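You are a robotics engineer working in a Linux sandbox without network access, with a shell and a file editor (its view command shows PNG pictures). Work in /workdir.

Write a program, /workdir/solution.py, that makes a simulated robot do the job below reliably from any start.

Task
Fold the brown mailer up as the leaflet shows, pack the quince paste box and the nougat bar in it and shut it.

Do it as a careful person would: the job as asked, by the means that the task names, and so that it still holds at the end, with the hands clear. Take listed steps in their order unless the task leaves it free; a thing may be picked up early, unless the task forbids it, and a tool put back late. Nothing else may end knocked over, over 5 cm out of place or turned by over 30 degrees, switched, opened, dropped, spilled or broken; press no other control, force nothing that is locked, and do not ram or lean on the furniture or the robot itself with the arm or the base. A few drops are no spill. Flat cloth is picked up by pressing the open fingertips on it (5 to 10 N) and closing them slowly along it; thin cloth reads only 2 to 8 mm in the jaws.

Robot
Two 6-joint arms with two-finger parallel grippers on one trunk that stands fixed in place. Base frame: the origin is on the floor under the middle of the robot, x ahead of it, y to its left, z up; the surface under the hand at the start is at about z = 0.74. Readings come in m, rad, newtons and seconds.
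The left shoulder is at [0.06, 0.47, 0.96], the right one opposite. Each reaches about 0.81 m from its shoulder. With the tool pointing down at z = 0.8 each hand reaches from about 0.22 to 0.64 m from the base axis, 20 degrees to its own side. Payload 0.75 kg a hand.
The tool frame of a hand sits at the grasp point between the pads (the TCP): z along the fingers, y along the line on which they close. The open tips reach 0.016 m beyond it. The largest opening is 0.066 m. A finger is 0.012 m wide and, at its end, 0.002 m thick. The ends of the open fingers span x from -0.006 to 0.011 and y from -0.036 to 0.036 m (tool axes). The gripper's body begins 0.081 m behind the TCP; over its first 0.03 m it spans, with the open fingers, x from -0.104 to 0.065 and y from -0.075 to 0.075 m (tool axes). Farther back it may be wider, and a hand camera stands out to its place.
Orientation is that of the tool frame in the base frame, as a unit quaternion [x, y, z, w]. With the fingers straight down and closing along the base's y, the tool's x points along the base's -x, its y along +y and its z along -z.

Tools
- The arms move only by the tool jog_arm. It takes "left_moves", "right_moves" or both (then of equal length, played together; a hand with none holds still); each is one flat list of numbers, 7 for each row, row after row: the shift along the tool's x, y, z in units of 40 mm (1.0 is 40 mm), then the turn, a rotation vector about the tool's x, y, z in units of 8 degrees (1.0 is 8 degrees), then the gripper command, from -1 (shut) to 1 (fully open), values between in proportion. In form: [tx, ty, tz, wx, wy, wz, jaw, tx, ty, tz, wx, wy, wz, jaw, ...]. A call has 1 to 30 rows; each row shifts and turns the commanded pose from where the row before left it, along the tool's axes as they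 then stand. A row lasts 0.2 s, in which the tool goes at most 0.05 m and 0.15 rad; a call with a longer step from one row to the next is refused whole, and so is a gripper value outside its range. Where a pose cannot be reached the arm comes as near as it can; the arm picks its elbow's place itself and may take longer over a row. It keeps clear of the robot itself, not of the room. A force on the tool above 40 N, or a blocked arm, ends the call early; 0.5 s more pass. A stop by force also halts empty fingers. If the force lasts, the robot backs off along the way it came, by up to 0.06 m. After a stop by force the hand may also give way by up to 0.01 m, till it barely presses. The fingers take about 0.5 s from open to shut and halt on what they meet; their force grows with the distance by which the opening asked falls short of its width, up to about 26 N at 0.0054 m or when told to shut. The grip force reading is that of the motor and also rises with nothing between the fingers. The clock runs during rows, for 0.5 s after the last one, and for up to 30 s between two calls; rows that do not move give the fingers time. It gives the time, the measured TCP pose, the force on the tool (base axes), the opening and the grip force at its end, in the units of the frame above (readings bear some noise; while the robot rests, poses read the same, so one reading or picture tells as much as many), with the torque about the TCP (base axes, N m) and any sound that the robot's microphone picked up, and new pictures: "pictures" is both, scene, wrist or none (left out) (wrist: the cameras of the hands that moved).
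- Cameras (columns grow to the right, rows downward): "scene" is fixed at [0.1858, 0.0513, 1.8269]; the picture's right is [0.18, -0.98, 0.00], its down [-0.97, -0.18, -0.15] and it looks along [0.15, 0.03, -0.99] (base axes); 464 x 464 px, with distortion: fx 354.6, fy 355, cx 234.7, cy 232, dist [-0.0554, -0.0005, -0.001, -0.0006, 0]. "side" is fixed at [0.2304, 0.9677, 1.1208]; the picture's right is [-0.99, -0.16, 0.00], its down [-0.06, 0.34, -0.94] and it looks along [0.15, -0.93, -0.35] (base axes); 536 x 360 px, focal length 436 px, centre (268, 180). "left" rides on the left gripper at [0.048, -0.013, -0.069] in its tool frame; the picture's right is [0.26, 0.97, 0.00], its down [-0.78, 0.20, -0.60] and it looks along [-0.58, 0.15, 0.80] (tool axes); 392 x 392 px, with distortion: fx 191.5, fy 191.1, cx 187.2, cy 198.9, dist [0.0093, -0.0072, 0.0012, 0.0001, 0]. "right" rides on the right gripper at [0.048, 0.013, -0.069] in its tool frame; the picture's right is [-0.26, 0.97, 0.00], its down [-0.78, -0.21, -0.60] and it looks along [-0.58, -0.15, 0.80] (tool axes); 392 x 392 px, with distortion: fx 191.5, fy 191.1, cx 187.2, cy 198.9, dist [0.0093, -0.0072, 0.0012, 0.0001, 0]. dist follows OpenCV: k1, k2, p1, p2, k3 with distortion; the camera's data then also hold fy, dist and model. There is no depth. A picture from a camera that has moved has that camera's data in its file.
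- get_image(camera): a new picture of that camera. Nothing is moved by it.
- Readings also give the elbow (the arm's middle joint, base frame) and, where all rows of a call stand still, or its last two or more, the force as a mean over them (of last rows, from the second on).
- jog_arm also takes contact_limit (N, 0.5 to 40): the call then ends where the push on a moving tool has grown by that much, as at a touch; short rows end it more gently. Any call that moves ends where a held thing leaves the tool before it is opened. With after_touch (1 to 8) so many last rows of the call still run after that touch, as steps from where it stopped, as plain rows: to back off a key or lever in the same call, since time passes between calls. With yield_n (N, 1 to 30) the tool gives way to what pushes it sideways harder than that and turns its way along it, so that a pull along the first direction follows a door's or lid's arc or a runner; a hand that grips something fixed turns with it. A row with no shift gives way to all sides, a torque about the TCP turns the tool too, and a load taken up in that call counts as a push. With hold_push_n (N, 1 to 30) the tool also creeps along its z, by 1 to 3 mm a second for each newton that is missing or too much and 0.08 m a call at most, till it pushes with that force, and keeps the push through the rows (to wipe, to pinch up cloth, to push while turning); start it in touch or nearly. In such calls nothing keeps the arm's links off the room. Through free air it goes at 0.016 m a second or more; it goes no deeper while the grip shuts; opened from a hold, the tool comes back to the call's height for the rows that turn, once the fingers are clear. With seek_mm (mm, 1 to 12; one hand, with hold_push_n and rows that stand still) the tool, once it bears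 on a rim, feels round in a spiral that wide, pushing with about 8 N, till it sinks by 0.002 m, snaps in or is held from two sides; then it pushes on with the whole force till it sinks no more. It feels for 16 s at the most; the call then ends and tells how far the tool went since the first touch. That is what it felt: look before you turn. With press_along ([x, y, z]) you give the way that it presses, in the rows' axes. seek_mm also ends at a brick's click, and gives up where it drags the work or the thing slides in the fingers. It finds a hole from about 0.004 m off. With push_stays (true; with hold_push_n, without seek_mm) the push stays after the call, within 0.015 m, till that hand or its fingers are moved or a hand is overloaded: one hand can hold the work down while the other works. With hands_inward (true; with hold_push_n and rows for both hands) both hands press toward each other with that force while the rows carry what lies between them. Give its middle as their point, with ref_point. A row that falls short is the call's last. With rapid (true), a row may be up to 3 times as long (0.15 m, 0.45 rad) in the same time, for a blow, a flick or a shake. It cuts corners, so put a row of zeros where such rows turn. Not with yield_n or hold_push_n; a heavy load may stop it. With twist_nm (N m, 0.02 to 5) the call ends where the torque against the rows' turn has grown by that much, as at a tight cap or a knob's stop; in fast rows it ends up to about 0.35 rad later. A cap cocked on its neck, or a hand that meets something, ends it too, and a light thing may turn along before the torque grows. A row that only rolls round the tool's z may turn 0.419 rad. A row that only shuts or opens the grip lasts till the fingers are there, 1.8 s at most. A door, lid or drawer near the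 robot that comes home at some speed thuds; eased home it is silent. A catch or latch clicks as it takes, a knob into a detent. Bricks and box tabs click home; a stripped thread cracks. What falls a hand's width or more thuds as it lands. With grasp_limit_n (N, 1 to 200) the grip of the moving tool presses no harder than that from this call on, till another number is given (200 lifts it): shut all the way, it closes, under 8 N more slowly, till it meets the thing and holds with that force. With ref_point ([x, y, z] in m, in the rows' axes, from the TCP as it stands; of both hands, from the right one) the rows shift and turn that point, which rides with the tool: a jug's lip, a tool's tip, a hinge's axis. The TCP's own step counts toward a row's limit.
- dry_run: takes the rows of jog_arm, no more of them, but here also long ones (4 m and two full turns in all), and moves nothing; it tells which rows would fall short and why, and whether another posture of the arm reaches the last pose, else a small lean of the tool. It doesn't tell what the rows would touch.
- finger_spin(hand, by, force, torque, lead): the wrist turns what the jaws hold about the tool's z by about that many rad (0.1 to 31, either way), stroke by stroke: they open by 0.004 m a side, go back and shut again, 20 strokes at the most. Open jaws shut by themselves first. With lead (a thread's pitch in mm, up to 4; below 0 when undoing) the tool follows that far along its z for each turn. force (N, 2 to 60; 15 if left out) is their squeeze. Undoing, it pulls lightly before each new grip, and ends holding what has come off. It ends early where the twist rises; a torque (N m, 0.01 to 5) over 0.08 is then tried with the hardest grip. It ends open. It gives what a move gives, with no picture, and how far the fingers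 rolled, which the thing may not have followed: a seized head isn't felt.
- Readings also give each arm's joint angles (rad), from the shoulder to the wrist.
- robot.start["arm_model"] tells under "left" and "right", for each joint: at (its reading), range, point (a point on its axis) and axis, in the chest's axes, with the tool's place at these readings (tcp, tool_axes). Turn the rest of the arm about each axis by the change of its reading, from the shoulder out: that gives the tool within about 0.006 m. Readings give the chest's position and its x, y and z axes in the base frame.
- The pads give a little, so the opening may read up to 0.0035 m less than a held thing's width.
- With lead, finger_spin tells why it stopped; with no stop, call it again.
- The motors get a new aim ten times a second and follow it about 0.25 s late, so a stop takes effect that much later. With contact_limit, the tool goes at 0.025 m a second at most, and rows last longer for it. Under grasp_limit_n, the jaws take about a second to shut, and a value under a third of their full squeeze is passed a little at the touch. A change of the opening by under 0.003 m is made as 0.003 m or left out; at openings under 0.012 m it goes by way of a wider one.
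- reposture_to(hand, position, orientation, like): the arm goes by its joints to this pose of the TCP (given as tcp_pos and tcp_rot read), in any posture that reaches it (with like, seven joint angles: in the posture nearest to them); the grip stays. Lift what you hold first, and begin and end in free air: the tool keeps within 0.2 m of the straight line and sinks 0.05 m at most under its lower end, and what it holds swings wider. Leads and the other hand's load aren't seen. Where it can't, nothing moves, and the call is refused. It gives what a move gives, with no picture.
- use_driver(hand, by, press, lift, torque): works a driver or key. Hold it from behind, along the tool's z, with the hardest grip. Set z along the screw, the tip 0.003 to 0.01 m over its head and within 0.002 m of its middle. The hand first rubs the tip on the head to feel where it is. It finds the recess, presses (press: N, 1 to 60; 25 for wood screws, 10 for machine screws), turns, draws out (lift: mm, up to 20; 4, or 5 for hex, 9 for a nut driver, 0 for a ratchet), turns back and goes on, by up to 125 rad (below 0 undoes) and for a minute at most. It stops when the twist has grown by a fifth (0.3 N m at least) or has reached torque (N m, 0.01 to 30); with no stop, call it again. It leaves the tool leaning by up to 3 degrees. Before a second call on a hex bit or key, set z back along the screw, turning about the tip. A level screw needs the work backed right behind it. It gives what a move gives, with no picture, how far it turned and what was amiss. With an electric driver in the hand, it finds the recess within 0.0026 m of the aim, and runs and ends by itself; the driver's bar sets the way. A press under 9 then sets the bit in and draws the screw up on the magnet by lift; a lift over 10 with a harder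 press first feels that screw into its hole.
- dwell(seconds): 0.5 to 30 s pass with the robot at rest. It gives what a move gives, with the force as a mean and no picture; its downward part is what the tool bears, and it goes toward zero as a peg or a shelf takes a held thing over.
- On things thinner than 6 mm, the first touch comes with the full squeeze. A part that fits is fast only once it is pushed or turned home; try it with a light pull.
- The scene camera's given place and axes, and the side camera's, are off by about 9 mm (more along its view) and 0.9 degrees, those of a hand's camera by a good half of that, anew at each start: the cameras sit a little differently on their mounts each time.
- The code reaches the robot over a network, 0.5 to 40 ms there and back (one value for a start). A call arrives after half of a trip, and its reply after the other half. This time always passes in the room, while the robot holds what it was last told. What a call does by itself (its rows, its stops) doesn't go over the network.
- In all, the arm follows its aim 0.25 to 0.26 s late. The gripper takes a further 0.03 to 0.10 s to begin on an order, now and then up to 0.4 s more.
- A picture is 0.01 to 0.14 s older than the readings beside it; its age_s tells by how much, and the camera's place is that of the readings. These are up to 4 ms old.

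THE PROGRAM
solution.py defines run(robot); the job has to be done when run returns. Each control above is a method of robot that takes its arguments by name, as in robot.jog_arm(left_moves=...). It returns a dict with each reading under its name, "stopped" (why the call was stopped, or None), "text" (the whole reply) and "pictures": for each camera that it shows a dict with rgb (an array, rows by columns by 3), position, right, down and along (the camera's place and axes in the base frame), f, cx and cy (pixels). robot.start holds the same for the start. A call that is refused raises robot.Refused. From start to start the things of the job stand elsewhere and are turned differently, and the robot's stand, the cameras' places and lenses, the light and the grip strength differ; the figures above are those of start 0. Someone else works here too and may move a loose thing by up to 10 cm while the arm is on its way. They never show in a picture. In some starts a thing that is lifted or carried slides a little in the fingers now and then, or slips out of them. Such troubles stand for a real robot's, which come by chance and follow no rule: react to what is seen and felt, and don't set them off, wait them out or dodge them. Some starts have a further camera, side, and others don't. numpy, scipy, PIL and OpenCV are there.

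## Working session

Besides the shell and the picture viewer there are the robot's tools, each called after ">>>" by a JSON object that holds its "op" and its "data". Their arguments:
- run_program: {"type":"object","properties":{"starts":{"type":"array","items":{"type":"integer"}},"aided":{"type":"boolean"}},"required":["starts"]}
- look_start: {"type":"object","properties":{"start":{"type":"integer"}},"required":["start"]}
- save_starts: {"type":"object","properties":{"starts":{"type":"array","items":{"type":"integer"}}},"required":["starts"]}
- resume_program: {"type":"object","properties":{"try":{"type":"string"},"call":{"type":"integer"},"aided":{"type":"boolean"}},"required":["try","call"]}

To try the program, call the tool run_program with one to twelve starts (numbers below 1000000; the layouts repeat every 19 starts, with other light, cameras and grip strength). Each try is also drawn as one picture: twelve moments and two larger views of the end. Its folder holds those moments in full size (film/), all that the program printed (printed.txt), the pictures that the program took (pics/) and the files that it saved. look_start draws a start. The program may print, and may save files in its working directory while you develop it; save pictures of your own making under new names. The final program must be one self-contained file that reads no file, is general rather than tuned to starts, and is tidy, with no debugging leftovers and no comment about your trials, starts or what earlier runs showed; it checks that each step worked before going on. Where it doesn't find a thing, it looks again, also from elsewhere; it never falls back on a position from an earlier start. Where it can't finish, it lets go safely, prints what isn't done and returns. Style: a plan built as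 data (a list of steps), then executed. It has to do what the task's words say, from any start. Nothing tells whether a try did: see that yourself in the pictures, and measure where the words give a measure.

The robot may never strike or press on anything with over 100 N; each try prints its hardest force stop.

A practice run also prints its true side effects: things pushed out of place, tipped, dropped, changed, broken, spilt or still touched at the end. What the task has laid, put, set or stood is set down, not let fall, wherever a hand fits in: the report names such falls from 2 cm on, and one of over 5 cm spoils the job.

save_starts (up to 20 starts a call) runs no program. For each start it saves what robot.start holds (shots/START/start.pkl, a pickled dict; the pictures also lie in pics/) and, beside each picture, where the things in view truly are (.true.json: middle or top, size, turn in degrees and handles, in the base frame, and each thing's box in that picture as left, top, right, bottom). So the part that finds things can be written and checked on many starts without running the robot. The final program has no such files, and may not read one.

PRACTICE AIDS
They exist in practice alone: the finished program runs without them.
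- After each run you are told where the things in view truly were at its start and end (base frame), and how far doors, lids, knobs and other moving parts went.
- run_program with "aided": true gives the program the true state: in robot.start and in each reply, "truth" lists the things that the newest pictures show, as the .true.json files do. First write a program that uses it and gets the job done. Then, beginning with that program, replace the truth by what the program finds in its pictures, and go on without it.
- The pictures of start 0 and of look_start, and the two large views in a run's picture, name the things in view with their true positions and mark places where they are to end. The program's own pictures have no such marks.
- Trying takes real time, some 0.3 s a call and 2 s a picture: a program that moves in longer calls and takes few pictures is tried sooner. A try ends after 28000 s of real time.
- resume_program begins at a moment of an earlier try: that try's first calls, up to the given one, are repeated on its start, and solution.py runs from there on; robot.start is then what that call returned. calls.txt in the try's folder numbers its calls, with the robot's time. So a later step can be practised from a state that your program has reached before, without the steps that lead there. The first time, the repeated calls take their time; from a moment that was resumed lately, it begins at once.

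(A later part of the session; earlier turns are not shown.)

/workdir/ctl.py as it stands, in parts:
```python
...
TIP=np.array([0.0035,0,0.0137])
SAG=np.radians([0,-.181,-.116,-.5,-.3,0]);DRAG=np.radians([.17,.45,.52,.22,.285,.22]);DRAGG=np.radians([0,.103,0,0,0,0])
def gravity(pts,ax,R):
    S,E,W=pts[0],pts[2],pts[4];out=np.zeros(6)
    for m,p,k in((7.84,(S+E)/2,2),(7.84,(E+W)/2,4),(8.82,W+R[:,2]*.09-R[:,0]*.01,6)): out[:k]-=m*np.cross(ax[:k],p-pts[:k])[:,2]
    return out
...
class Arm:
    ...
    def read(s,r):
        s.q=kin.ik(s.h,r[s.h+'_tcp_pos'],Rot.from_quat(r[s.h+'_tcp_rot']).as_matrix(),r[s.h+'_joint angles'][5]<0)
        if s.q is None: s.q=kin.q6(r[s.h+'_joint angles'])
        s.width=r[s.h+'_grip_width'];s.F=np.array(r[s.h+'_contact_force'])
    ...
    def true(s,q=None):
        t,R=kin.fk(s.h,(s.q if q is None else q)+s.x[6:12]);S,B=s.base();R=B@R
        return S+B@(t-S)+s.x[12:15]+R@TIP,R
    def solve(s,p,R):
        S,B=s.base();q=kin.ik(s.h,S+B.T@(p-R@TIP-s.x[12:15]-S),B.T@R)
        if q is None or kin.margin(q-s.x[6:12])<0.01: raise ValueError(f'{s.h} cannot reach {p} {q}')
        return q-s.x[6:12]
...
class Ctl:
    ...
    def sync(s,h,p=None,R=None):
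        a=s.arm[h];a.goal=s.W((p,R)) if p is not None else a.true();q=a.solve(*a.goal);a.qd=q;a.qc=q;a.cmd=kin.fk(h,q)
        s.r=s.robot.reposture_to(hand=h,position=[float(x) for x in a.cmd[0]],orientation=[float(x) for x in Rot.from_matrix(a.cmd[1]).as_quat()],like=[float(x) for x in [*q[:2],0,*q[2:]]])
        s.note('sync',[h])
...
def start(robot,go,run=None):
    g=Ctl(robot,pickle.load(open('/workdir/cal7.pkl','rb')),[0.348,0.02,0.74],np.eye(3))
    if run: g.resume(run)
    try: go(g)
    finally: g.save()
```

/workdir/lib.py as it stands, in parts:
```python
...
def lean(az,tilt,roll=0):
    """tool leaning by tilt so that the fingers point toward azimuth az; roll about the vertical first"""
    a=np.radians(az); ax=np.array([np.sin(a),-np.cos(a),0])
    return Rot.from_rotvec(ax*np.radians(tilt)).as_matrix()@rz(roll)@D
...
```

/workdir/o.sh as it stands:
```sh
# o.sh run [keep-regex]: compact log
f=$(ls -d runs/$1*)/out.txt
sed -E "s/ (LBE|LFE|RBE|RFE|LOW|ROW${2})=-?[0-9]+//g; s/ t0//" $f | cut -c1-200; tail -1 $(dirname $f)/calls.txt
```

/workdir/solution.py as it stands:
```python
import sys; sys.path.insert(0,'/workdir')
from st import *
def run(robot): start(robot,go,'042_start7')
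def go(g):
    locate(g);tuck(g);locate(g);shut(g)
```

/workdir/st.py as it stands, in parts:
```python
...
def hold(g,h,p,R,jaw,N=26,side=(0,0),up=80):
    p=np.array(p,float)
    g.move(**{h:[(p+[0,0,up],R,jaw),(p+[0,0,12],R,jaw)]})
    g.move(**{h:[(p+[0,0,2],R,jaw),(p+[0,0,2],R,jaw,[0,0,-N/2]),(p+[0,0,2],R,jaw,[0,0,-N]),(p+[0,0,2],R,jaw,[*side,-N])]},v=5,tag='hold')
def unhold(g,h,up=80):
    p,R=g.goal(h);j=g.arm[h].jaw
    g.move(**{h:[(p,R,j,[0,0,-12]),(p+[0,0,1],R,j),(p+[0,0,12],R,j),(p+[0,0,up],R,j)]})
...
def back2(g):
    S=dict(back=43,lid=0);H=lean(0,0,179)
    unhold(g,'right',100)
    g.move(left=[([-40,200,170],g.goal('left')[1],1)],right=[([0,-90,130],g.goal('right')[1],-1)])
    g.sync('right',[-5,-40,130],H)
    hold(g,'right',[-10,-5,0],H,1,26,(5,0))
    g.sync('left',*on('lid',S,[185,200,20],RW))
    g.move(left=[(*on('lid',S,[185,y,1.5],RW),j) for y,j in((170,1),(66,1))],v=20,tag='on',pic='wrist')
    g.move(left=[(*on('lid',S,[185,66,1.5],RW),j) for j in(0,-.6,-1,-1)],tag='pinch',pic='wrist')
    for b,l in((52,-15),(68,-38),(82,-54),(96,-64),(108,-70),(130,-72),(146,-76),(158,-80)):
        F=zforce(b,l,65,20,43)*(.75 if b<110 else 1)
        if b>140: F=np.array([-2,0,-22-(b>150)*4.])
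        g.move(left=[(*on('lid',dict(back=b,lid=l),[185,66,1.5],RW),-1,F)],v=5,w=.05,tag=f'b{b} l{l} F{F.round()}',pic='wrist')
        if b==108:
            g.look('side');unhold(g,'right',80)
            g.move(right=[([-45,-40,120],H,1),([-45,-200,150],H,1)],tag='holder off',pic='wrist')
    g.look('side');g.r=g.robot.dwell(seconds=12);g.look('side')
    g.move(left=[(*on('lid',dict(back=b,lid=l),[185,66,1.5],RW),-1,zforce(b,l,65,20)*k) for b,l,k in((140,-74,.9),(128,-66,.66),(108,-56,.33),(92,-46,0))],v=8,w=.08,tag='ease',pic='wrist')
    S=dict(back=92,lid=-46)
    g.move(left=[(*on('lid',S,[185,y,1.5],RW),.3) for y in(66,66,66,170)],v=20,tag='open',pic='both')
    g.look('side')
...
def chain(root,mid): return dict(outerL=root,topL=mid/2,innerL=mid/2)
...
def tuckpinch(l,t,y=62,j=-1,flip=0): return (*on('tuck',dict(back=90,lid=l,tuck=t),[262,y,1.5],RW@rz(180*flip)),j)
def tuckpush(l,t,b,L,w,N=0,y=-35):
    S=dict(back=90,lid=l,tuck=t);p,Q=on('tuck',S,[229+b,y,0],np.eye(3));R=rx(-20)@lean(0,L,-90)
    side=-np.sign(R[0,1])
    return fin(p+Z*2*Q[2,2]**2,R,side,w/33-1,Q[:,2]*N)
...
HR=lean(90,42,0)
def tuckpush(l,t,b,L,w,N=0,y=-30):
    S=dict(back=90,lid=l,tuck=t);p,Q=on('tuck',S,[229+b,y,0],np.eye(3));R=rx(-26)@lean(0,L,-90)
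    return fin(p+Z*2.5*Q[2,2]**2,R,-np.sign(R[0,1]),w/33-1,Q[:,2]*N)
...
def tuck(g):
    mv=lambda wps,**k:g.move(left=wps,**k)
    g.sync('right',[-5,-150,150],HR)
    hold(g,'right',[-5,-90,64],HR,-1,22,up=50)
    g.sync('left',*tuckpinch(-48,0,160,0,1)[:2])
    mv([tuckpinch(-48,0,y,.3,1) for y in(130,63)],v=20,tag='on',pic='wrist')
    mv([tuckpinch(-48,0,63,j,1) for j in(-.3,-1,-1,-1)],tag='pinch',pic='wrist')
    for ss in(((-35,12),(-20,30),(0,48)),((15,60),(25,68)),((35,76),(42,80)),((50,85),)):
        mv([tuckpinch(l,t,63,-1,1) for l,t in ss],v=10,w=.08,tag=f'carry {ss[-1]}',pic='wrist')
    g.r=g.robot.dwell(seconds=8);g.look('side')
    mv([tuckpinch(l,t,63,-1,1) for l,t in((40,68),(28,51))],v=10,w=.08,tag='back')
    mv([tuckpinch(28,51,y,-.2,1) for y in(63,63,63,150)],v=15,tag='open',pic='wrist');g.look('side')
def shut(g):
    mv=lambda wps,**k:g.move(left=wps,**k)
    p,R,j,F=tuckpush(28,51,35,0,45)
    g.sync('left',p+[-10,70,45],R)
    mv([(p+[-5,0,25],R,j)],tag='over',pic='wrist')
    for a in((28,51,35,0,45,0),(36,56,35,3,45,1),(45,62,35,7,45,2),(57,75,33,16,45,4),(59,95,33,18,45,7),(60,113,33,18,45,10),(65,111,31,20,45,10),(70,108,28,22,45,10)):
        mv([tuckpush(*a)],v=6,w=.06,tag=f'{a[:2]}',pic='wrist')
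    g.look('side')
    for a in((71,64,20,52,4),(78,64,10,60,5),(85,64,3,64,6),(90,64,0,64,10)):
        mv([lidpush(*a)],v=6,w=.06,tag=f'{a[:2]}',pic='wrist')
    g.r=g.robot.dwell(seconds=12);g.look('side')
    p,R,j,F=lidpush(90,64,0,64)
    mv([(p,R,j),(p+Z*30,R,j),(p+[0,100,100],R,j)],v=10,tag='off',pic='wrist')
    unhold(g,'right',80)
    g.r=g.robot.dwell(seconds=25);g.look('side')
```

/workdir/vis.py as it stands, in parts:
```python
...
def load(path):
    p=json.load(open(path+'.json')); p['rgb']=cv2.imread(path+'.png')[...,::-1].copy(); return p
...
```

```bash
cd /workdir && sh o.sh 043 '|LIW|LWT|RIW|RWT' | tail -42
```

```text
635 resumed after out L[1, 216, 150] e[0.6, 1.1, 0.3] F[5, -5, -1] R[17, -225, 153] e[0.8, -0.2, 2.9] F[1, 1, 0] taken | M[28, -4, 0] y2 FW=90 L=-49 LLW=92 RLW=91
located [0.376 0.016 0.74 ] 2.0
637 sync R[-7, -150, 148] e[-1.8, 0.3, -1.5] F[0, 0, 2] | M[0, 0, 0] y2 FW=90 L=-49 LLW=92 RLW=91
639  R[-6, -90, 74] e[-1.3, 0.4, -1.5] F[1, 0, 3] | M[0, 0, 0] y2 BW=90 FW=90 L=-49 LLW=92 RLW=91
640 hold R[-6, -89, 66] e[-1.0, 0.9, -0.2] F[6, 3, 24] | M[0, 0, 0] y2 BW=90 FW=90 L=-49 LLW=92 RLW=91
643 sync L[158, 159, 152] e[-4.5, -0.7, -7.8] F[-7, 1, 2] | M[0, 0, 0] y2 BW=90 FW=90 L=-49 LLW=92 RLW=91
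645 on L[162, 64, 160] e[0.3, 0.6, -0.3] F[-6, 3, 2] | M[0, 0, 0] y2 BW=90 FW=90 L=-49 LLW=92 RLW=91
646 pinch L[164, 63, 159] e[1.4, -0.3, -1.3] F[-3, 1, 1] | M[0, 0, 1] y2 BW=90 FW=90 L=-48 LLW=92 RLW=91
652 carry (0, 48) L[30, 61, 197] e[-2.3, -1.7, 0.6] F[4, -5, -4] | M[0, -1, 0] y2 BW=90 FW=90 L=1 LLW=92 RLW=91 TF=44
654 carry (25, 68) L[-26, 61, 160] e[-3.5, -2.0, -1.7] F[3, -5, 0] | M[0, -1, 0] y2 BW=90 FW=90 L=26 LLW=92 RLW=91 TF=64
656 carry (42, 80) L[-47, 61, 127] e[-2.4, -1.8, -1.5] F[3, -8, 1] | M[0, -1, 0] y2 BW=91 FW=90 L=41 LLW=92 RLW=91 TF=77
657 carry (50, 85) L[-53, 61, 110] e[-2.3, -1.6, -1.3] F[3, -10, 0] | M[0, 0, 0] y2 FW=90 L=48 LLW=92 RLW=91 TF=83
   M[0, 0, 0] y2 FW=90 L=49 LLW=92 RLW=91 TF=83
669 back L[-28, 61, 167] e[-1.2, -1.7, -0.8] F[0, -3, -5] | M[0, 0, 0] y2 BW=91 FW=90 L=26 LLW=92 RLW=91 TF=52
672 open L[-28, 150, 169] e[-0.6, -0.2, 1.3] F[5, -1, -5] | M[0, 0, 1] y2 BW=91 FW=90 L=12 LLW=92 RLW=91 TF=48
   M[0, 0, 1] y2 BW=91 FW=90 L=12 LLW=92 RLW=91 TF=48
located [0.376 0.016 0.74 ] 2.0
674 sync L[-19, 45, 191] e[-2.9, 5.0, -26.0] F[1, 0, -3] | M[0, 0, 3] y2 t2 BW=91 FW=90 LLW=92 RLW=91 TF=38
675 over L[-12, -30, 197] e[-0.4, 0.0, -0.1] F[-6, 6, -1] | M[0, -1, 3] y2 t2 BW=90 FW=90 L=-4 LLW=92 RLW=91 TF=42
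677 (28, 51) L[-7, -31, 172] e[-0.5, -0.6, 0.2] F[0, -1, 4] | M[0, -1, 2] y2 t1 BW=90 FW=90 L=-10 LLW=92 RLW=91 TF=43
678 (36, 56) L[-20, -29, 156] e[0.4, 0.5, -1.0] F[6, -6, 0] | M[-1, -1, 2] y2 t1 BW=90 FW=90 L=-4 LLW=92 RLW=91 TF=44
680 (45, 62) L[-32, -27, 136] e[-0.1, 1.5, -2.3] F[4, -6, -2] | M[-1, -1, 2] y2 t1 BW=90 FW=90 LLW=92 RLW=91 TF=44
681 (57, 75) L[-36, -26, 108] e[2.5, 1.0, -2.1] F[1, -1, 5] | M[-1, -1, 0] y2 BW=90 FW=90 L=4 LLW=92 RLW=91 TF=64
682 (59, 95) L[-28, -26, 98] e[3.9, 0.7, -0.3] F[0, -3, 4] | M[-1, -1, 0] y2 BW=90 FW=90 LLW=92 RLW=91 TF=78
683 (60, 113) L[-11, -26, 99] e[11.6, 0.5, 6.1] F[-5, 3, 4] | M[-1, -1, 0] y2 BW=90 FW=90 L=-8 LLW=92 RLW=91 TF=84
684 (65, 111) L[-13, -25, 93] e[12.0, 1.6, 5.9] F[0, -2, 5] | M[-1, -1, 0] y2 BW=90 FW=90 L=-5 LLW=92 RLW=91 TF=88
685 (70, 108) L[-15, -24, 87] e[12.8, 2.1, 5.4] F[-1, -3, 4] | M[-1, -1, 0] y2 BW=90 FW=90 L=-3 LLW=92 RLW=91 TF=91
   M[-1, -1, 0] y2 BW=90 FW=90 L=-3 LLW=92 RLW=91 TF=91
686 (71, 64) L[-29, -30, 77] e[-0.9, 3.7, -4.8] F[-5, 6, 3] | M[-1, -1, 0] y2 BW=90 FW=90 L=2 LLW=92 RLW=91 TF=97
687 (78, 64) L[-39, -30, 72] e[-3.7, 1.9, -5.4] F[-6, 6, 3] | M[-1, -1, 0] y2 BW=90 FW=90 L=-2 LLW=92 RLW=91 TF=113
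688 (85, 64) L[-43, -28, 66] e[-3.4, 3.2, -6.4] F[-5, 6, 4] | M[-1, -1, 0] y2 BW=89 FW=90 L=-3 RLW=91 TF=132
689 (90, 64) L[-45, -25, 57] e[-5.5, 4.9, -11.6] F[-5, 4, 3] | M[-1, -1, 0] y2 BW=89 FW=90 L=-1 RLW=91 TF=147
   M[-1, -1, 0] y2 BW=89 FW=90 L=-2 RLW=91 TF=148
706 off L[-39, 69, 170] e[0.6, -0.9, 1.0] F[4, -5, -2] | M[-1, -2, 0] y2 BW=89 FW=90 LLW=92 RLW=91 TF=84
707  R[-7, -89, 142] e[-1.8, 0.6, -3.7] F[0, 0, -5] | M[0, -39, 43] y3 t27 BW=89 FW=90 LLW=92 RLW=91 TF=85
   M[3, -44, 48] y3 t31 BW=89 FW=90 LLW=92 RLW=91 TF=85
348 732.9 s get_image
```

```bash
cd /workdir && python3 - <<'EOF'
import pickle,numpy as np,cv2
L=pickle.load(open('runs/043_start7/log.pkl','rb'))
ims=[]
for tag,r,a in L:
    if a: print(tag,r['right_tcp_pos'],r['right_grip_width'],r['right_grasp_force'],r['right_contact_force']) if tag[:4] in('hold','pinc','open','over','(60,','off','') else 0
    if tag=='side': ims.append(r['pictures']['side']['rgb'][60:300,130:400,::-1])
cv2.imwrite('v/a.png',cv2.resize(np.hstack(ims[:5]),None,fx=1.1,fy=1.1))
EOF
```

```text
 [0.376, -0.084, 0.8256] 0.0 26.0 [1.1, -0.2, 2.7]
hold [0.3761, -0.0836, 0.8168] 0.0 25.7 [5.9, 2.7, 24.3]
pinch [0.3759, -0.0841, 0.8168] 0.0 25.9 [4.8, 2.6, 26.1]
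open [0.3749, -0.0842, 0.8168] 0.0 25.3 [2.4, 2.5, 25.2]
over [0.3751, -0.0859, 0.8164] 0.0 26.4 [1.2, 2.5, 24.4]
(60, 113) [0.3745, -0.0847, 0.8159] 0.0 27.2 [1.9, 4.5, 22.2]
off [0.3743, -0.0849, 0.8159] 0.0 27.6 [1.7, 1.7, 23.5]
 [0.3759, -0.0837, 0.8938] 0.0 26.9 [-0.4, 0.2, -5.2]
```

View /workdir/v/a.png

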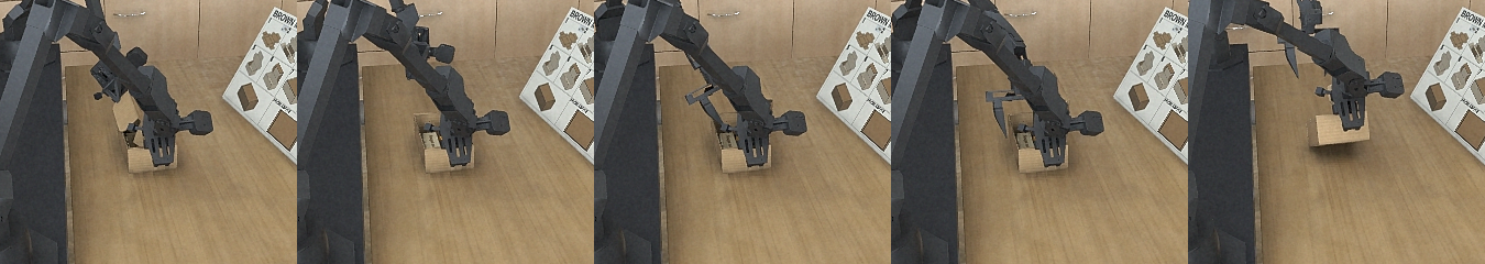

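```bash
cd /workdir
python3 - <<'EOF'
s=open('ctl.py').read()
s=s.replace("q=a.solve(*a.goal);a.qd=q;a.qc=q;a.cmd=kin.fk(h,q)","q=a.solve(*a.goal);a.qd=q;pts,ax,t,R=kin.chain(h,q);q=q+SAG*gravity(pts,ax,R);a.qc=q;a.cmd=kin.fk(h,q)")
open('ctl.py','w').write(s)
s=open('st.py').read()
s=s.replace("""    g.sync('right',[-5,-150,150],HR)
    hold(g,'right',[-5,-90,64],HR,-1,22,up=50)""","""    HR=lean(90,72,0);g.sync('right',[-5,-170,150],HR)
    hold(g,'right',[-5,-88.5,67.5],HR,-1,20,(0,3),up=40)""")
s=s.replace("((40,68),(28,51))","((32,66),(14,49))").replace("tuckpinch(28,51,y","tuckpinch(14,49,y")
s=s.replace("""    p,R,j,F=tuckpush(28,51,35,0,45)
    g.sync('left',p+[-10,70,45],R)
    mv([(p+[-5,0,25],R,j)],tag='over',pic='wrist')
    for a in((28,51,35,0,45,0),""","""    p,R,j,F=tuckpush(5,45,35,0,45)
    g.sync('left',p+[-10,190,35],R)
    mv([(p+[-10,190,25],R,j),(p+[0,0,20],R,j)],tag='over',pic='wrist')
    for a in((5,45,35,0,45,0),(20,49,35,0,45,0),""")
s=s.replace("""    unhold(g,'right',80)
    g.r=g.robot.dwell(seconds=25)""","""    unhold(g,'right',50)
    g.r=g.robot.dwell(seconds=25)""")
open('st.py','w').write(s)
EOF
```

```text
(no output)
```

>>> {"op": "resume_program", "data": {"try": "042_start7", "call": 310, "aided": true}}

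```text
start 7: the program ran to its end; ended at 738 s after 39 calls; force stops 0; side effects: none; picture: runs/044_start7/film.png
truly, at the start (base frame, m): brown mailer middle [0.348, 0.02, 0.741], turned -90.0 degrees; quince paste box middle [0.379, -0.353, 0.749], turned -91.0 degrees; brown mailer inside top [0.352, 0.02, 0.743], turned -90.0 degrees; nougat bar middle [0.384, 0.422, 0.749], turned 41.0 degrees; brown mailer left inner wall middle [0.348, 0.214, 0.741], turned to 0.0 degrees (shut 90.0, open 0.0); brown mailer left wall top middle [0.348, 0.18, 0.741], turned to 0.0 degrees (shut 90.0, open 0.0); brown mailer left back ear middle [0.435, 0.135, 0.741], turned to 0.0 degrees (shut 90.0, open 0.0); brown mailer left outer wall middle [0.348, 0.145, 0.741], turned to -0.0 degrees (shut 90.0, open 0.0); brown mailer left lid wing middle [0.523, 0.125, 0.741], turned to 0.0 degrees (shut 90.0, open 0.0); brown mailer left front ear middle [0.261, 0.135, 0.741], turned to -0.0 degrees (shut 90.0, open 0.0); brown mailer back wall middle [0.436, 0.02, 0.741], turned to -0.0 degrees (shut 90.0, open 0.0); brown mailer right front ear middle [0.261, -0.095, 0.741], turned to -0.0 degrees (shut 90.0, open 0.0); brown mailer right outer wall middle [0.348, -0.105, 0.741], turned to -0.0 degrees (shut 90.0, open 0.0); brown mailer lid middle [0.522, 0.02, 0.741], turned to -0.0 degrees (shut 90.0, open 0.0); brown mailer right wall top middle [0.348, -0.14, 0.741], turned to 0.0 degrees (shut 90.0, open 0.0); brown mailer front wall middle [0.26, 0.02, 0.741], turned to 0.0 degrees (shut 90.0, open 0.0)
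truly, at the end (base frame, m): brown mailer right wall top middle [0.379, -0.073, 0.804], turned to 92.3 degrees (shut 90.0, open 0.0); brown mailer right lid wing middle [0.38, -0.065, 0.779], turned to 91.0 degrees (shut 90.0, open 0.0); brown mailer right outer wall middle [0.379, -0.077, 0.773], turned to 89.6 degrees (shut 90.0, open 0.0); brown mailer right inner wall middle [0.379, -0.07, 0.773], turned to 87.0 degrees (shut 90.0, open 0.0); brown mailer right front ear middle [0.347, -0.074, 0.772], turned to 89.5 degrees (shut 90.0, open 0.0); brown mailer lid middle [0.376, 0.017, 0.802], turned to 91.5 degrees (shut 90.0, open 0.0); brown mailer left wall top middle [0.373, 0.107, 0.805], turned to 89.0 degrees (shut 90.0, open 0.0); brown mailer tuck flap middle [0.322, 0.015, 0.772], turned to 88.1 degrees (shut 90.0, open 0.0); brown mailer front wall middle [0.319, 0.015, 0.773], turned to 89.3 degrees (shut 90.0, open 0.0); brown mailer back wall middle [0.432, 0.019, 0.773], turned to 90.9 degrees (shut 90.0, open 0.0); brown mailer left lid wing middle [0.374, 0.098, 0.779], turned to 92.0 degrees (shut 90.0, open 0.0); brown mailer left front ear middle [0.341, 0.106, 0.772], turned to 89.5 degrees (shut 90.0, open 0.0); brown mailer left inner wall middle [0.373, 0.103, 0.774], turned to 90.4 degrees (shut 90.0, open 0.0); brown mailer left outer wall middle [0.372, 0.11, 0.773], turned to 89.6 degrees (shut 90.0, open 0.0); mailer leaflet middle [0.782, 0.102, 0.873], turned -80.0 degrees
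truly, parts that move: brown mailer left inner wall turns from 90 (shut) to 0 (open) degrees: 0 at the start, 0 to 90.4 on the way, 90.4 at the end; brown mailer left wall top turns from 90 (shut) to 0 (open) degrees: 0 at the start, 0 to 89.9 on the way, 89 at the end; brown mailer left back ear turns from 90 (shut) to 0 (open) degrees: 0 at the start, 0 to 89.5 on the way, 89.5 at the end; brown mailer left outer wall turns from 90 (shut) to 0 (open) degrees: -0 at the start, -0 to 89.6 on the way, 89.6 at the end; brown mailer left lid wing turns from 90 (shut) to 0 (open) degrees: 0 at the start, 0 to 92.1 on the way, 92 at the end; brown mailer left front ear turns from 90 (shut) to 0 (open) degrees: -0 at the start, -0 to 89.5 on the way, 89.5 at the end; brown mailer back wall turns from 90 (shut) to 0 (open) degrees: -0 at the start, -0 to 91.2 on the way, 90.9 at the end; brown mailer right front ear turns from 90 (shut) to 0 (open) degrees: -0 at the start, -0 to 90 on the way, 89.5 at the end
```

```bash
cd /workdir && sh o.sh 044 '|LIW|LWT|RIW|RWT' | tail -42
```

```text
635 resumed after out L[1, 216, 150] e[0.6, 1.1, 0.3] F[5, -5, -1] R[17, -225, 153] e[0.8, -0.2, 2.9] F[1, 1, 0] taken | M[28, -4, 0] y2 L=-49 LLW=92 RLW=91
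located [0.376 0.016 0.74 ] 2.0
638 sync R[-2, -168, 158] e[2.7, 1.6, 8.1] F[3, 2, 2] | M[0, 0, 0] y2 L=-49 LLW=92 RLW=91
640  R[-5, -88, 79] e[0.1, 0.5, -0.0] F[-3, -3, 4] | M[0, 0, 0] y2 BW=90 FW=90 L=-49 LLW=92 RLW=91
641 hold R[-6, -87, 65] e[-1.1, 1.2, -4.1] F[1, -1, 14] | M[0, 0, 0] y2 BW=90 FW=90 L=-49 LLW=92 RLW=91
644 sync L[161, 159, 168] e[-1.5, -1.5, 7.7] F[-7, 1, 2] | M[0, 0, 0] y2 BW=90 FW=90 L=-49 LLW=92 RLW=91
646 on L[163, 64, 160] e[0.3, 0.7, -0.4] F[-7, 2, 2] | M[0, 0, 0] y2 BW=90 FW=90 L=-49 LLW=92 RLW=91
647 pinch L[164, 62, 161] e[1.4, -0.7, 0.9] F[-4, 2, 2] | M[0, 0, 0] y2 BW=90 FW=90 L=-48 LLW=92 RLW=91
652 carry (0, 48) L[29, 61, 198] e[-2.9, -1.8, 1.6] F[4, -5, -3] | M[0, 0, 0] y2 BW=90 FW=90 LLW=92 RLW=91 TF=45
655 carry (25, 68) L[-26, 61, 161] e[-3.4, -2.3, -0.9] F[2, -5, 1] | M[0, 0, 0] y2 BW=90 FW=90 L=25 LLW=92 RLW=91 TF=66
657 carry (42, 80) L[-48, 61, 127] e[-3.2, -1.7, -1.7] F[2, -7, 1] | M[0, 0, 0] y2 FW=90 L=40 LLW=92 RLW=91 TF=78
658 carry (50, 85) L[-53, 62, 111] e[-2.2, -1.1, -1.0] F[2, -7, 1] | M[0, 1, 0] y2 FW=90 L=47 LLW=92 RLW=91 TF=84
   M[0, 1, 0] y2 FW=90 L=48 LLW=92 RLW=91 TF=84
670 back L[0, 62, 187] e[-0.3, -1.4, 0.8] F[-2, 1, -4] | M[0, 1, 1] y2 BW=91 FW=90 L=12 LLW=92 RLW=91 TF=51
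673 open L[0, 149, 187] e[-0.5, -0.8, 0.9] F[4, -2, -4] | M[0, 1, 0] y2 BW=91 FW=90 L=11 LLW=92 RLW=91 TF=49
   M[0, 1, 0] y2 BW=91 FW=90 L=11 LLW=92 RLW=91 TF=49
located [0.376 0.017 0.74 ] 2.0
676 sync L[32, 162, 224] e[-1.6, 2.0, -10.0] F[0, 1, -4] | M[0, 0, 0] y2 BW=91 FW=90 L=11 LLW=92 RLW=91 TF=49
678 over L[43, -29, 218] e[-1.0, 0.5, -1.1] F[-7, 6, -2] | M[0, 0, 0] y2 BW=91 FW=90 L=11 LLW=92 RLW=91 TF=49
679 (5, 45) L[43, -31, 198] e[-0.4, -1.0, -0.2] F[1, -1, 4] | M[0, 0, 0] y2 BW=91 FW=90 L=11 LLW=92 RLW=91 TF=49
681 (20, 49) L[10, -31, 186] e[1.0, -1.1, 2.3] F[7, -8, 0] | M[0, 0, 0] y2 BW=91 FW=90 L=18 LLW=92 RLW=91 TF=49
683 (36, 56) L[-19, -30, 159] e[0.9, -0.8, 1.7] F[6, -7, 0] | M[0, 0, 0] y2 BW=91 FW=90 L=34 LLW=92 RLW=91 TF=54
684 (45, 62) L[-33, -30, 139] e[-0.5, -0.9, 1.1] F[4, -7, 0] | M[0, 0, 0] y2 BW=91 FW=90 L=43 LLW=92 RLW=91 TF=60
686 (57, 75) L[-40, -28, 109] e[-0.8, -0.8, -1.4] F[-2, -2, 5] | M[0, 0, 0] y2 BW=90 FW=90 L=57 LLW=92 RLW=91 TF=74
687 (59, 95) L[-32, -28, 98] e[-0.9, -1.1, -1.3] F[-3, -1, 5] | M[0, 0, 0] y2 BW=89 FW=90 L=62 LLW=92 RLW=91 TF=89
688 (60, 113) L[-16, -28, 97] e[6.3, -0.7, 4.0] F[-8, 5, 4] | M[0, 0, 0] y2 BW=88 FW=90 L=61 LLW=92 RLW=91 TF=119
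689 (65, 111) L[-15, -27, 93] e[10.3, -0.1, 5.5] F[-2, -3, 5] | M[0, 0, 0] y2 BW=88 FW=90 L=59 LLW=92 RLW=91 TF=121
690 (70, 108) L[-17, -27, 89] e[11.2, -0.3, 7.4] F[-1, -2, 6] | M[0, 0, 0] y2 BW=89 FW=90 L=61 LLW=92 RLW=91 TF=121
   M[0, 0, 0] y2 BW=89 FW=90 L=61 LLW=92 RLW=91 TF=121
691 (71, 64) L[-27, -31, 77] e[1.0, 3.0, -4.2] F[-2, 8, 4] | M[0, 0, 0] y2 BW=91 FW=90 L=70 LLW=92 RLW=91 TF=105
692 (78, 64) L[-35, -30, 72] e[0.8, 2.7, -5.3] F[-2, 5, 4] | M[0, 0, 0] y2 BW=91 FW=90 L=79 LLW=92 RLW=91 TF=99
693 (85, 64) L[-38, -28, 68] e[1.6, 2.6, -4.6] F[-2, 5, 5] | M[0, 0, 0] y2 BW=91 FW=89 L=85 LLW=92 RLW=91 TF=94
694 (90, 64) L[-39, -26, 64] e[0.4, 3.7, -5.2] F[-3, 7, 8] | M[0, 0, 0] y2 BW=91 FW=89 L=91 LLW=92 RLW=91 TF=88
   M[0, 0, 0] y2 BW=91 FW=89 L=92 LLW=92 RLW=91 TF=88
710 off L[-39, 70, 169] e[0.8, -0.4, 0.1] F[4, -6, -1] | M[0, 0, 0] y2 BW=91 FW=89 L=92 LLW=92 RLW=91 TF=88
712  R[-6, -88, 120] e[-1.1, 1.8, 0.3] F[5, 2, -3] | M[0, 0, 0] y2 BW=91 FW=89 L=92 LLW=92 RLW=91 TF=88
   M[0, 0, 0] y2 BW=91 FW=89 L=92 LLW=92 RLW=91 TF=88
349 737.5 s get_image
```

```bash
cd /workdir
python3 -c "
import cv2
im=cv2.imread('runs/044_start7/film.png');cv2.imwrite('v/a.png',im[600:])"
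```

```text
(no output)
```

View /workdir/v/a.png

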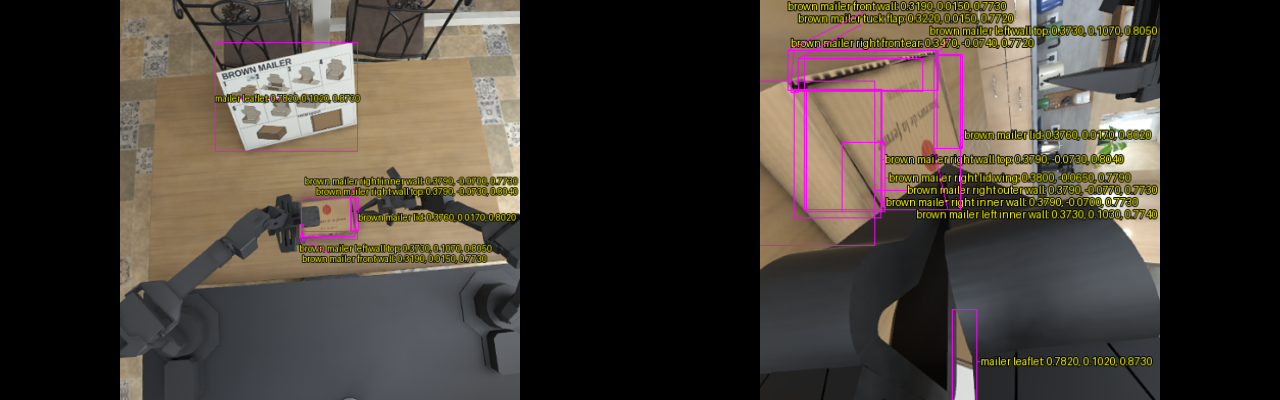

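```bash
cd /workdir && cat errm3.py mkcal.py; ls runs; cat runs/00[5-9]*/solution.py | head -70
```

```text
exec(open('errm.py').read().split('for run in out:')[0])
S=np.load('S.npy')
def model(d,x):
    g=d['g'].sum(0)
    dq=x[6:12]+x[12:18]*g/np.array([1,1,.4,.05,.05,1])+x[18:24]*(d['q']-[.9,.6,1.5,0,1.2,.6])+x[24:30]*np.tanh(d['e']/0.002)
    t,R=kin.fk(d['h'],d['q']+dq)
    B=Rot.from_rotvec(x[33:36]).as_matrix();S0=np.array([.06,.47*kin.SG[d['h']],.8]);t=S0+B@(t-S0)+x[30:33];R=B@R
    return t+R@(d['cam'][0]+x[:3]),R@Rot.from_rotvec(x[3:6]).as_matrix()@d['cam'][1]
for run in out:
  for h in kin.SG:
    its=[it for it in out[run] if it[0]==h and it[3]['good']>0.7*it[3]['vis']]
    Ds=[prep(it) for it in its]
    for d in Ds:
        a=d['f']['pose'];J=d['f']['J'][:-6];Hh=J.T@J/len(J)*20;d['L']=np.linalg.cholesky(Hh+1e-6*np.eye(6)).T
    for name,on in(('off',[]),('grav',[2]),('gain',[2,3]),('dir',[2,4]),('base',[2,5]),('all',[2,3,4,5])):
        sig=np.r_[[.004]*3,[.01]*3,[.03]*6,[.01]*18,[.004]*3,[.01]*3]*np.repeat([1,1]+[1 if i in on else 1e-4 for i in(2,3,4,5)],6)
        def res(z):
            x=z*sig;o=[z*0.5]
            for d in Ds:
                a=model(d,x);b=d['f']['pose'];o.append(d['L']@np.r_[a[0]-b[0],Rot.from_matrix(a[1]@b[1].T).as_rotvec()])
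            return np.concatenate(o)
        r=least_squares(res,np.zeros(36));x=r.x*sig
        E=[]
        for d in Ds:
            a=model(d,x);b=d['f']['pose'];t=kin.fk(h,d['q'])[0];dR=b[1]@a[1].T
            E.append(np.r_[(b[0]+dR@(t-a[0])-t)*1000,np.degrees(Rot.from_matrix(dR).as_rotvec())])
        print(run,h,len(Ds),name,round(r.cost,1),'rms',np.sqrt(np.mean(np.square(E),0)))
    print('  cam',x[:3]*1000,np.degrees(x[3:6]),'base',x[30:33]*1000,np.degrees(x[33:]));print('  ',*np.degrees(x[6:30]).reshape(4,6))
exec(open('errm3.py').read().split('for run in out:\n  for h')[0])
cal={}
for run in out:
  for h in kin.SG:
    Ds=[prep(it) for it in out[run] if it[0]==h and it[3]['good']>0.7*it[3]['vis']]
    for d in Ds:
        J=d['f']['J'][:-6];d['L']=np.linalg.cholesky(J.T@J/len(J)*20+1e-6*np.eye(6)).T
    sig=np.r_[[.004]*3,[.01]*3,[.03]*6,[.01]*18,[.006]*3,[.01]*3]*np.repeat([1,1,1e-4,1e-4,1e-4,1],6)
    def res(z):
        x=z*sig;o=[z*0.5]
        for d in Ds:
            a=model(d,x);b=d['f']['pose'];o.append(d['L']@np.r_[a[0]-b[0],Rot.from_matrix(a[1]@b[1].T).as_rotvec()])
        return np.concatenate(o)
    x=least_squares(res,np.zeros(36)).x*sig
    cal[h]=np.r_[x[:12],x[30:]];print(run,h,cal[h][:3]*1000,np.degrees(cal[h][3:12]),cal[h][12:15]*1000,np.degrees(cal[h][15:]),Ds[0]['cam'])
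  pickle.dump(cal,open(f'cal{run[-1]}.pkl','wb'))
002_start0
003_start0
004_start7
005_start7
005_start9
006_start7
007_start7
008_start7
009_start7
010_start7
011_start7
012_start7
013_start7
014_start12
014_start7
015_start7
016_start7
017_start7
018_start7
019_start7
020_start7
021_start7
022_start7
023_start7
024_start7
025_start7
026_start7
027_start7
028_start7
029_start7
030_start7
031_start7
032_start7
033_start7
034_start7
035_start7
036_start7
037_start7
038_start7
039_start7
040_start7
041_start7
042_start7
043_start7
044_start7
import sys; sys.path.insert(0,'/workdir')
from lib import *
import kin
def run(robot):
    g=Rig(robot)
    c,M=g.mailer()
    g.sync('right',[0.33,-0.35,1.0],D)
    g.sync('left',[0.33,0.35,1.0],D)
    g.log.append(('scene',robot.get_image(camera='scene'),None))
    rng=np.random.default_rng(1)
    for h,sg in(('left',1),('right',-1)):
        n=0
        while n<22:
            R=lean(rng.uniform(-180,180),rng.uniform(0,35),sg*rng.uniform(-110,70))
            p=c+M@np.array([rng.uniform(-0.03,0.15),sg*rng.uniform(0,0.2),rng.uniform(0.04,0.14)])
            q=kin.ik(h,tip(p,R),R)
            if kin.margin(q)<0.15 or q[4]<0.4 or R[0,2]>0.25: continue
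            n+=1
            g.move(**{h:[(g.cmd[h][0]*[1,1,0]+[0,0,0.86],g.cmd[h][1]),(tip(p,R)*[1,1,0]+[0,0,0.86],R),(tip(p,R),R,1),(tip(p,R),R,1)]},pic='wrist',tag='cal')
            if 'short' in g.r['text']: g.cmd[h]=g.meas(h)
        g.move(**{h:[(g.cmd[h][0]+[0,0,0.1],g.cmd[h][1]),([0.33,0.35*sg,1.0],D)]})
    g.save()
    print('\n'*3)
import sys; sys.path.insert(0,'/workdir')
from lib import *
import kin
def run(robot):
    g=Rig(robot)
    c,M=g.mailer()
    g.sync('right',[0.33,-0.35,1.0],D)
    g.sync('left',[0.33,0.35,1.0],D)
    g.log.append(('scene',robot.get_image(camera='scene'),None))
    rng=np.random.default_rng(1)
    for h,sg in(('left',1),('right',-1)):
        n=0
        while n<22:
            R=lean(rng.uniform(-180,180),rng.uniform(0,35),sg*rng.uniform(-110,70))
            p=c+M@np.array([rng.uniform(-0.03,0.15),sg*rng.uniform(0,0.2),rng.uniform(0.04,0.14)])
            q=kin.ik(h,tip(p,R),R)
            if kin.margin(q)<0.15 or q[4]<0.4 or R[0,2]>0.25: continue
            n+=1
            g.move(**{h:[(g.cmd[h][0]*[1,1,0]+[0,0,0.86],g.cmd[h][1]),(tip(p,R)*[1,1,0]+[0,0,0.86],R),(tip(p,R),R,1),(tip(p,R),R,1)]},pic='wrist',tag='cal')
            if 'short' in g.r['text']: g.cmd[h]=g.meas(h)
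        g.move(**{h:[(g.cmd[h][0]+[0,0,0.1],g.cmd[h][1]),([0.33,0.35*sg,1.0],D)]})
    g.save()
    print('\n'*3)
import sys; sys.path.insert(0,'/workdir')
from ctl import *
def run(robot):
    g=Ctl(robot,pickle.load(open('/workdir/cal7.pkl','rb')),[0.348,0.02,0.74],np.eye(3))
    try: go(g)
    finally: g.save()
def go(g):
    H=lean(90,25,0);A=lean(-90,38,0)
    g.sync('right',[0,-150,150],H);g.sync('left',[85,200,120],A)
    g.move(right=[([0,0,40],H,-1),([0,0,15],H)],left=[([85,150,40],A,-1),([85,150,15],A)],tag='over')
    for z in(8,4,0,-3,-6): g.move(right=[([0,0,z],H)],left=[([85,150,max(z,-3)],A)],tag='down',v=5)
    g.look()
    for y in (143,140,137,134): g.move(left=[([85,y,-3],A)],v=4,tag='in')
    def arc(a,r,y0=90): return [85,y0+r*np.cos(np.radians(a)),1.5+r*np.sin(np.radians(a))]
    for a in(5,10,20,30,45): g.move(left=[(arc(a,45),A)],v=4,tag=f'lift{a}')
    g.look('side')
    last=45
    for top in(45,70,90,110,130):
        g.move(left=[(arc(a,38),A) for a in np.arange(max(last-40,10),top+1,5)],v=6,tag=f'push{top}');g.look('side')
        g.move(left=[(arc(a,38),A) for a in np.arange(top,max(top-60,10),-10)],v=10,tag=f'back');last=top
        g.r=g.robot.dwell(seconds=2);g.note('dwell',[])
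    g.look('side')
import sys; sys.path.insert(0,'/workdir')
from ctl import *
```

```bash
cd /workdir && python3 - <<'EOF'
import cv2,numpy as np,json,glob,pickle
ims=[cv2.imread(f'shots/{i}/pics/000_scene.png')[60:330,20:450] if glob.glob(f'shots/{i}/pics/000_scene.png') else cv2.imread(glob.glob(f'shots/{i}/pics/*scene.png')[0])[60:330,20:450] for i in range(12)]
cv2.imwrite('v/a.png',cv2.resize(np.vstack([np.hstack(ims[i:i+4]) for i in(0,4,8)]),None,fx=.85,fy=.85,interpolation=cv2.INTER_AREA))
for i in range(19):
    T=json.load(open(glob.glob(f'shots/{i}/pics/*scene.true.json')[0]));T=T if isinstance(T,list) else T['things']
    s=pickle.load(open(f'shots/{i}/start.pkl','rb'));p=s['pictures']['scene']
    print(i,[(t['centre'],t['yaw']) for t in T if t['name'] in('brown mailer','mailer leaflet')],np.round(p['position'],2),round(p['f']),p['rgb'].shape,list(s['pictures']),s['left_tcp_pos'],s['right_tcp_pos'])
EOF
```

```text
0 [([0.297, 0.061, 0.741], -89.0)] [0.19 0.05 1.83] 355 (464, 464, 3) ['scene', 'right', 'left', 'side'] [0.3611, 0.212, 1.0452] [0.2834, -0.0629, 1.0702]
1 [([0.346, 0.109, 0.741], -89.0)] [ 0.18 -0.04  1.81] 399 (464, 464, 3) ['scene', 'right', 'left', 'side'] [0.3667, 0.3593, 1.0175] [0.3525, -0.0247, 0.982]
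2 [([0.348, -0.03, 0.741], -90.0)] [ 0.17 -0.22  1.8 ] 405 (464, 464, 3) ['scene', 'right', 'left', 'side'] [0.3362, 0.1119, 1.0129] [0.3524, -0.2249, 0.9904]
3 [([0.292, 0.019, 0.741], -89.0)] [0.05 0.09 1.81] 336 (464, 464, 3) ['scene', 'right', 'left', 'side'] [0.3661, 0.2019, 1.029] [0.3325, -0.1217, 1.0077]
4 [([0.348, 0.12, 0.741], -90.0)] [ 0.28 -0.04  1.84] 425 (464, 464, 3) ['scene', 'right', 'left', 'side'] [0.4246, 0.4257, 1.0237] [0.3526, -0.0275, 0.9692]
5 [([0.341, -0.081, 0.741], -93.0)] [ 0.12 -0.06  2.17] 511 (464, 464, 3) ['scene', 'right', 'left', 'side'] [0.344, 0.0815, 0.9777] [0.3579, -0.2169, 1.0395]
6 [([0.348, -0.03, 0.741], -90.0)] [ 0.54 -0.15  2.19] 538 (464, 464, 3) ['scene', 'right', 'left', 'side'] [0.3279, 0.1356, 1.054] [0.4224, -0.2381, 0.9695]
7 [([0.348, 0.02, 0.741], -90.0)] [0.2  0.05 1.85] 374 (464, 464, 3) ['scene', 'right', 'left', 'side'] [0.4086, 0.2314, 0.9797] [0.2814, -0.0696, 1.0702]
8 [([0.298, -0.03, 0.741], -90.0)] [ 0.05 -0.13  1.8 ] 351 (464, 464, 3) ['scene', 'right', 'left', 'side'] [0.2814, 0.0711, 1.0539] [0.3819, -0.1699, 0.9783]
9 [([0.298, 0.02, 0.741], -90.0)] [ 0.2  -0.16  1.82] 397 (464, 464, 3) ['scene', 'right', 'left', 'side'] [0.3152, 0.1616, 1.0335] [0.3424, -0.0889, 0.9727]
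10 [([0.296, 0.059, 0.741], -92.0)] [ 0.13 -0.12  1.8 ] 421 (464, 464, 3) ['scene', 'right', 'left', 'side'] [0.3635, 0.2068, 1.0461] [0.3462, -0.0717, 0.9722]
11 [([0.29, 0.11, 0.741], -89.0)] [0.03 0.08 1.83] 375 (464, 464, 3) ['scene', 'right', 'left', 'side'] [0.3502, 0.3087, 1.0667] [0.2889, 0.0116, 0.9453]
12 [([0.348, -0.03, 0.741], -90.0)] [ 0.01 -0.15  2.08] 492 (464, 464, 3) ['scene', 'right', 'left', 'side'] [0.3246, 0.1429, 1.0561] [0.378, -0.178, 0.9897]
13 [([0.294, -0.036, 0.741], -94.0)] [ 0.06 -0.08  1.84] 337 (464, 464, 3) ['scene', 'right', 'left', 'side'] [0.3295, 0.1305, 1.0105] [0.3488, -0.231, 1.0065]
14 [([0.298, -0.08, 0.741], -90.0)] [ 0.17 -0.3   1.83] 420 (464, 464, 3) ['scene', 'right', 'left', 'side'] [0.3517, 0.0377, 0.9802] [0.4336, -0.3501, 1.0579]
15 [([0.298, -0.08, 0.741], -90.0)] [ 0.39 -0.23  2.2 ] 474 (464, 464, 3) ['scene', 'right', 'left', 'side'] [0.3494, 0.0552, 0.9719] [0.3495, -0.2996, 1.0627]
16 [([0.348, 0.02, 0.741], -90.0)] [ 0.14 -0.19  1.85] 454 (464, 464, 3) ['scene', 'right', 'left', 'side'] [0.3178, 0.1564, 1.0627] [0.3243, -0.1432, 1.0526]
17 [([0.344, 0.117, 0.741], -91.0)] [0.17 0.19 1.82] 353 (464, 464, 3) ['scene', 'right', 'left', 'side'] [0.3838, 0.2998, 0.9878] [0.3511, -0.0454, 1.0065]
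18 [([0.298, 0.12, 0.741], -90.0)] [0.14 0.08 1.81] 356 (464, 464, 3) ['scene', 'right', 'left', 'side'] [0.3636, 0.2881, 1.0476] [0.354, -0.0093, 0.9861]
```

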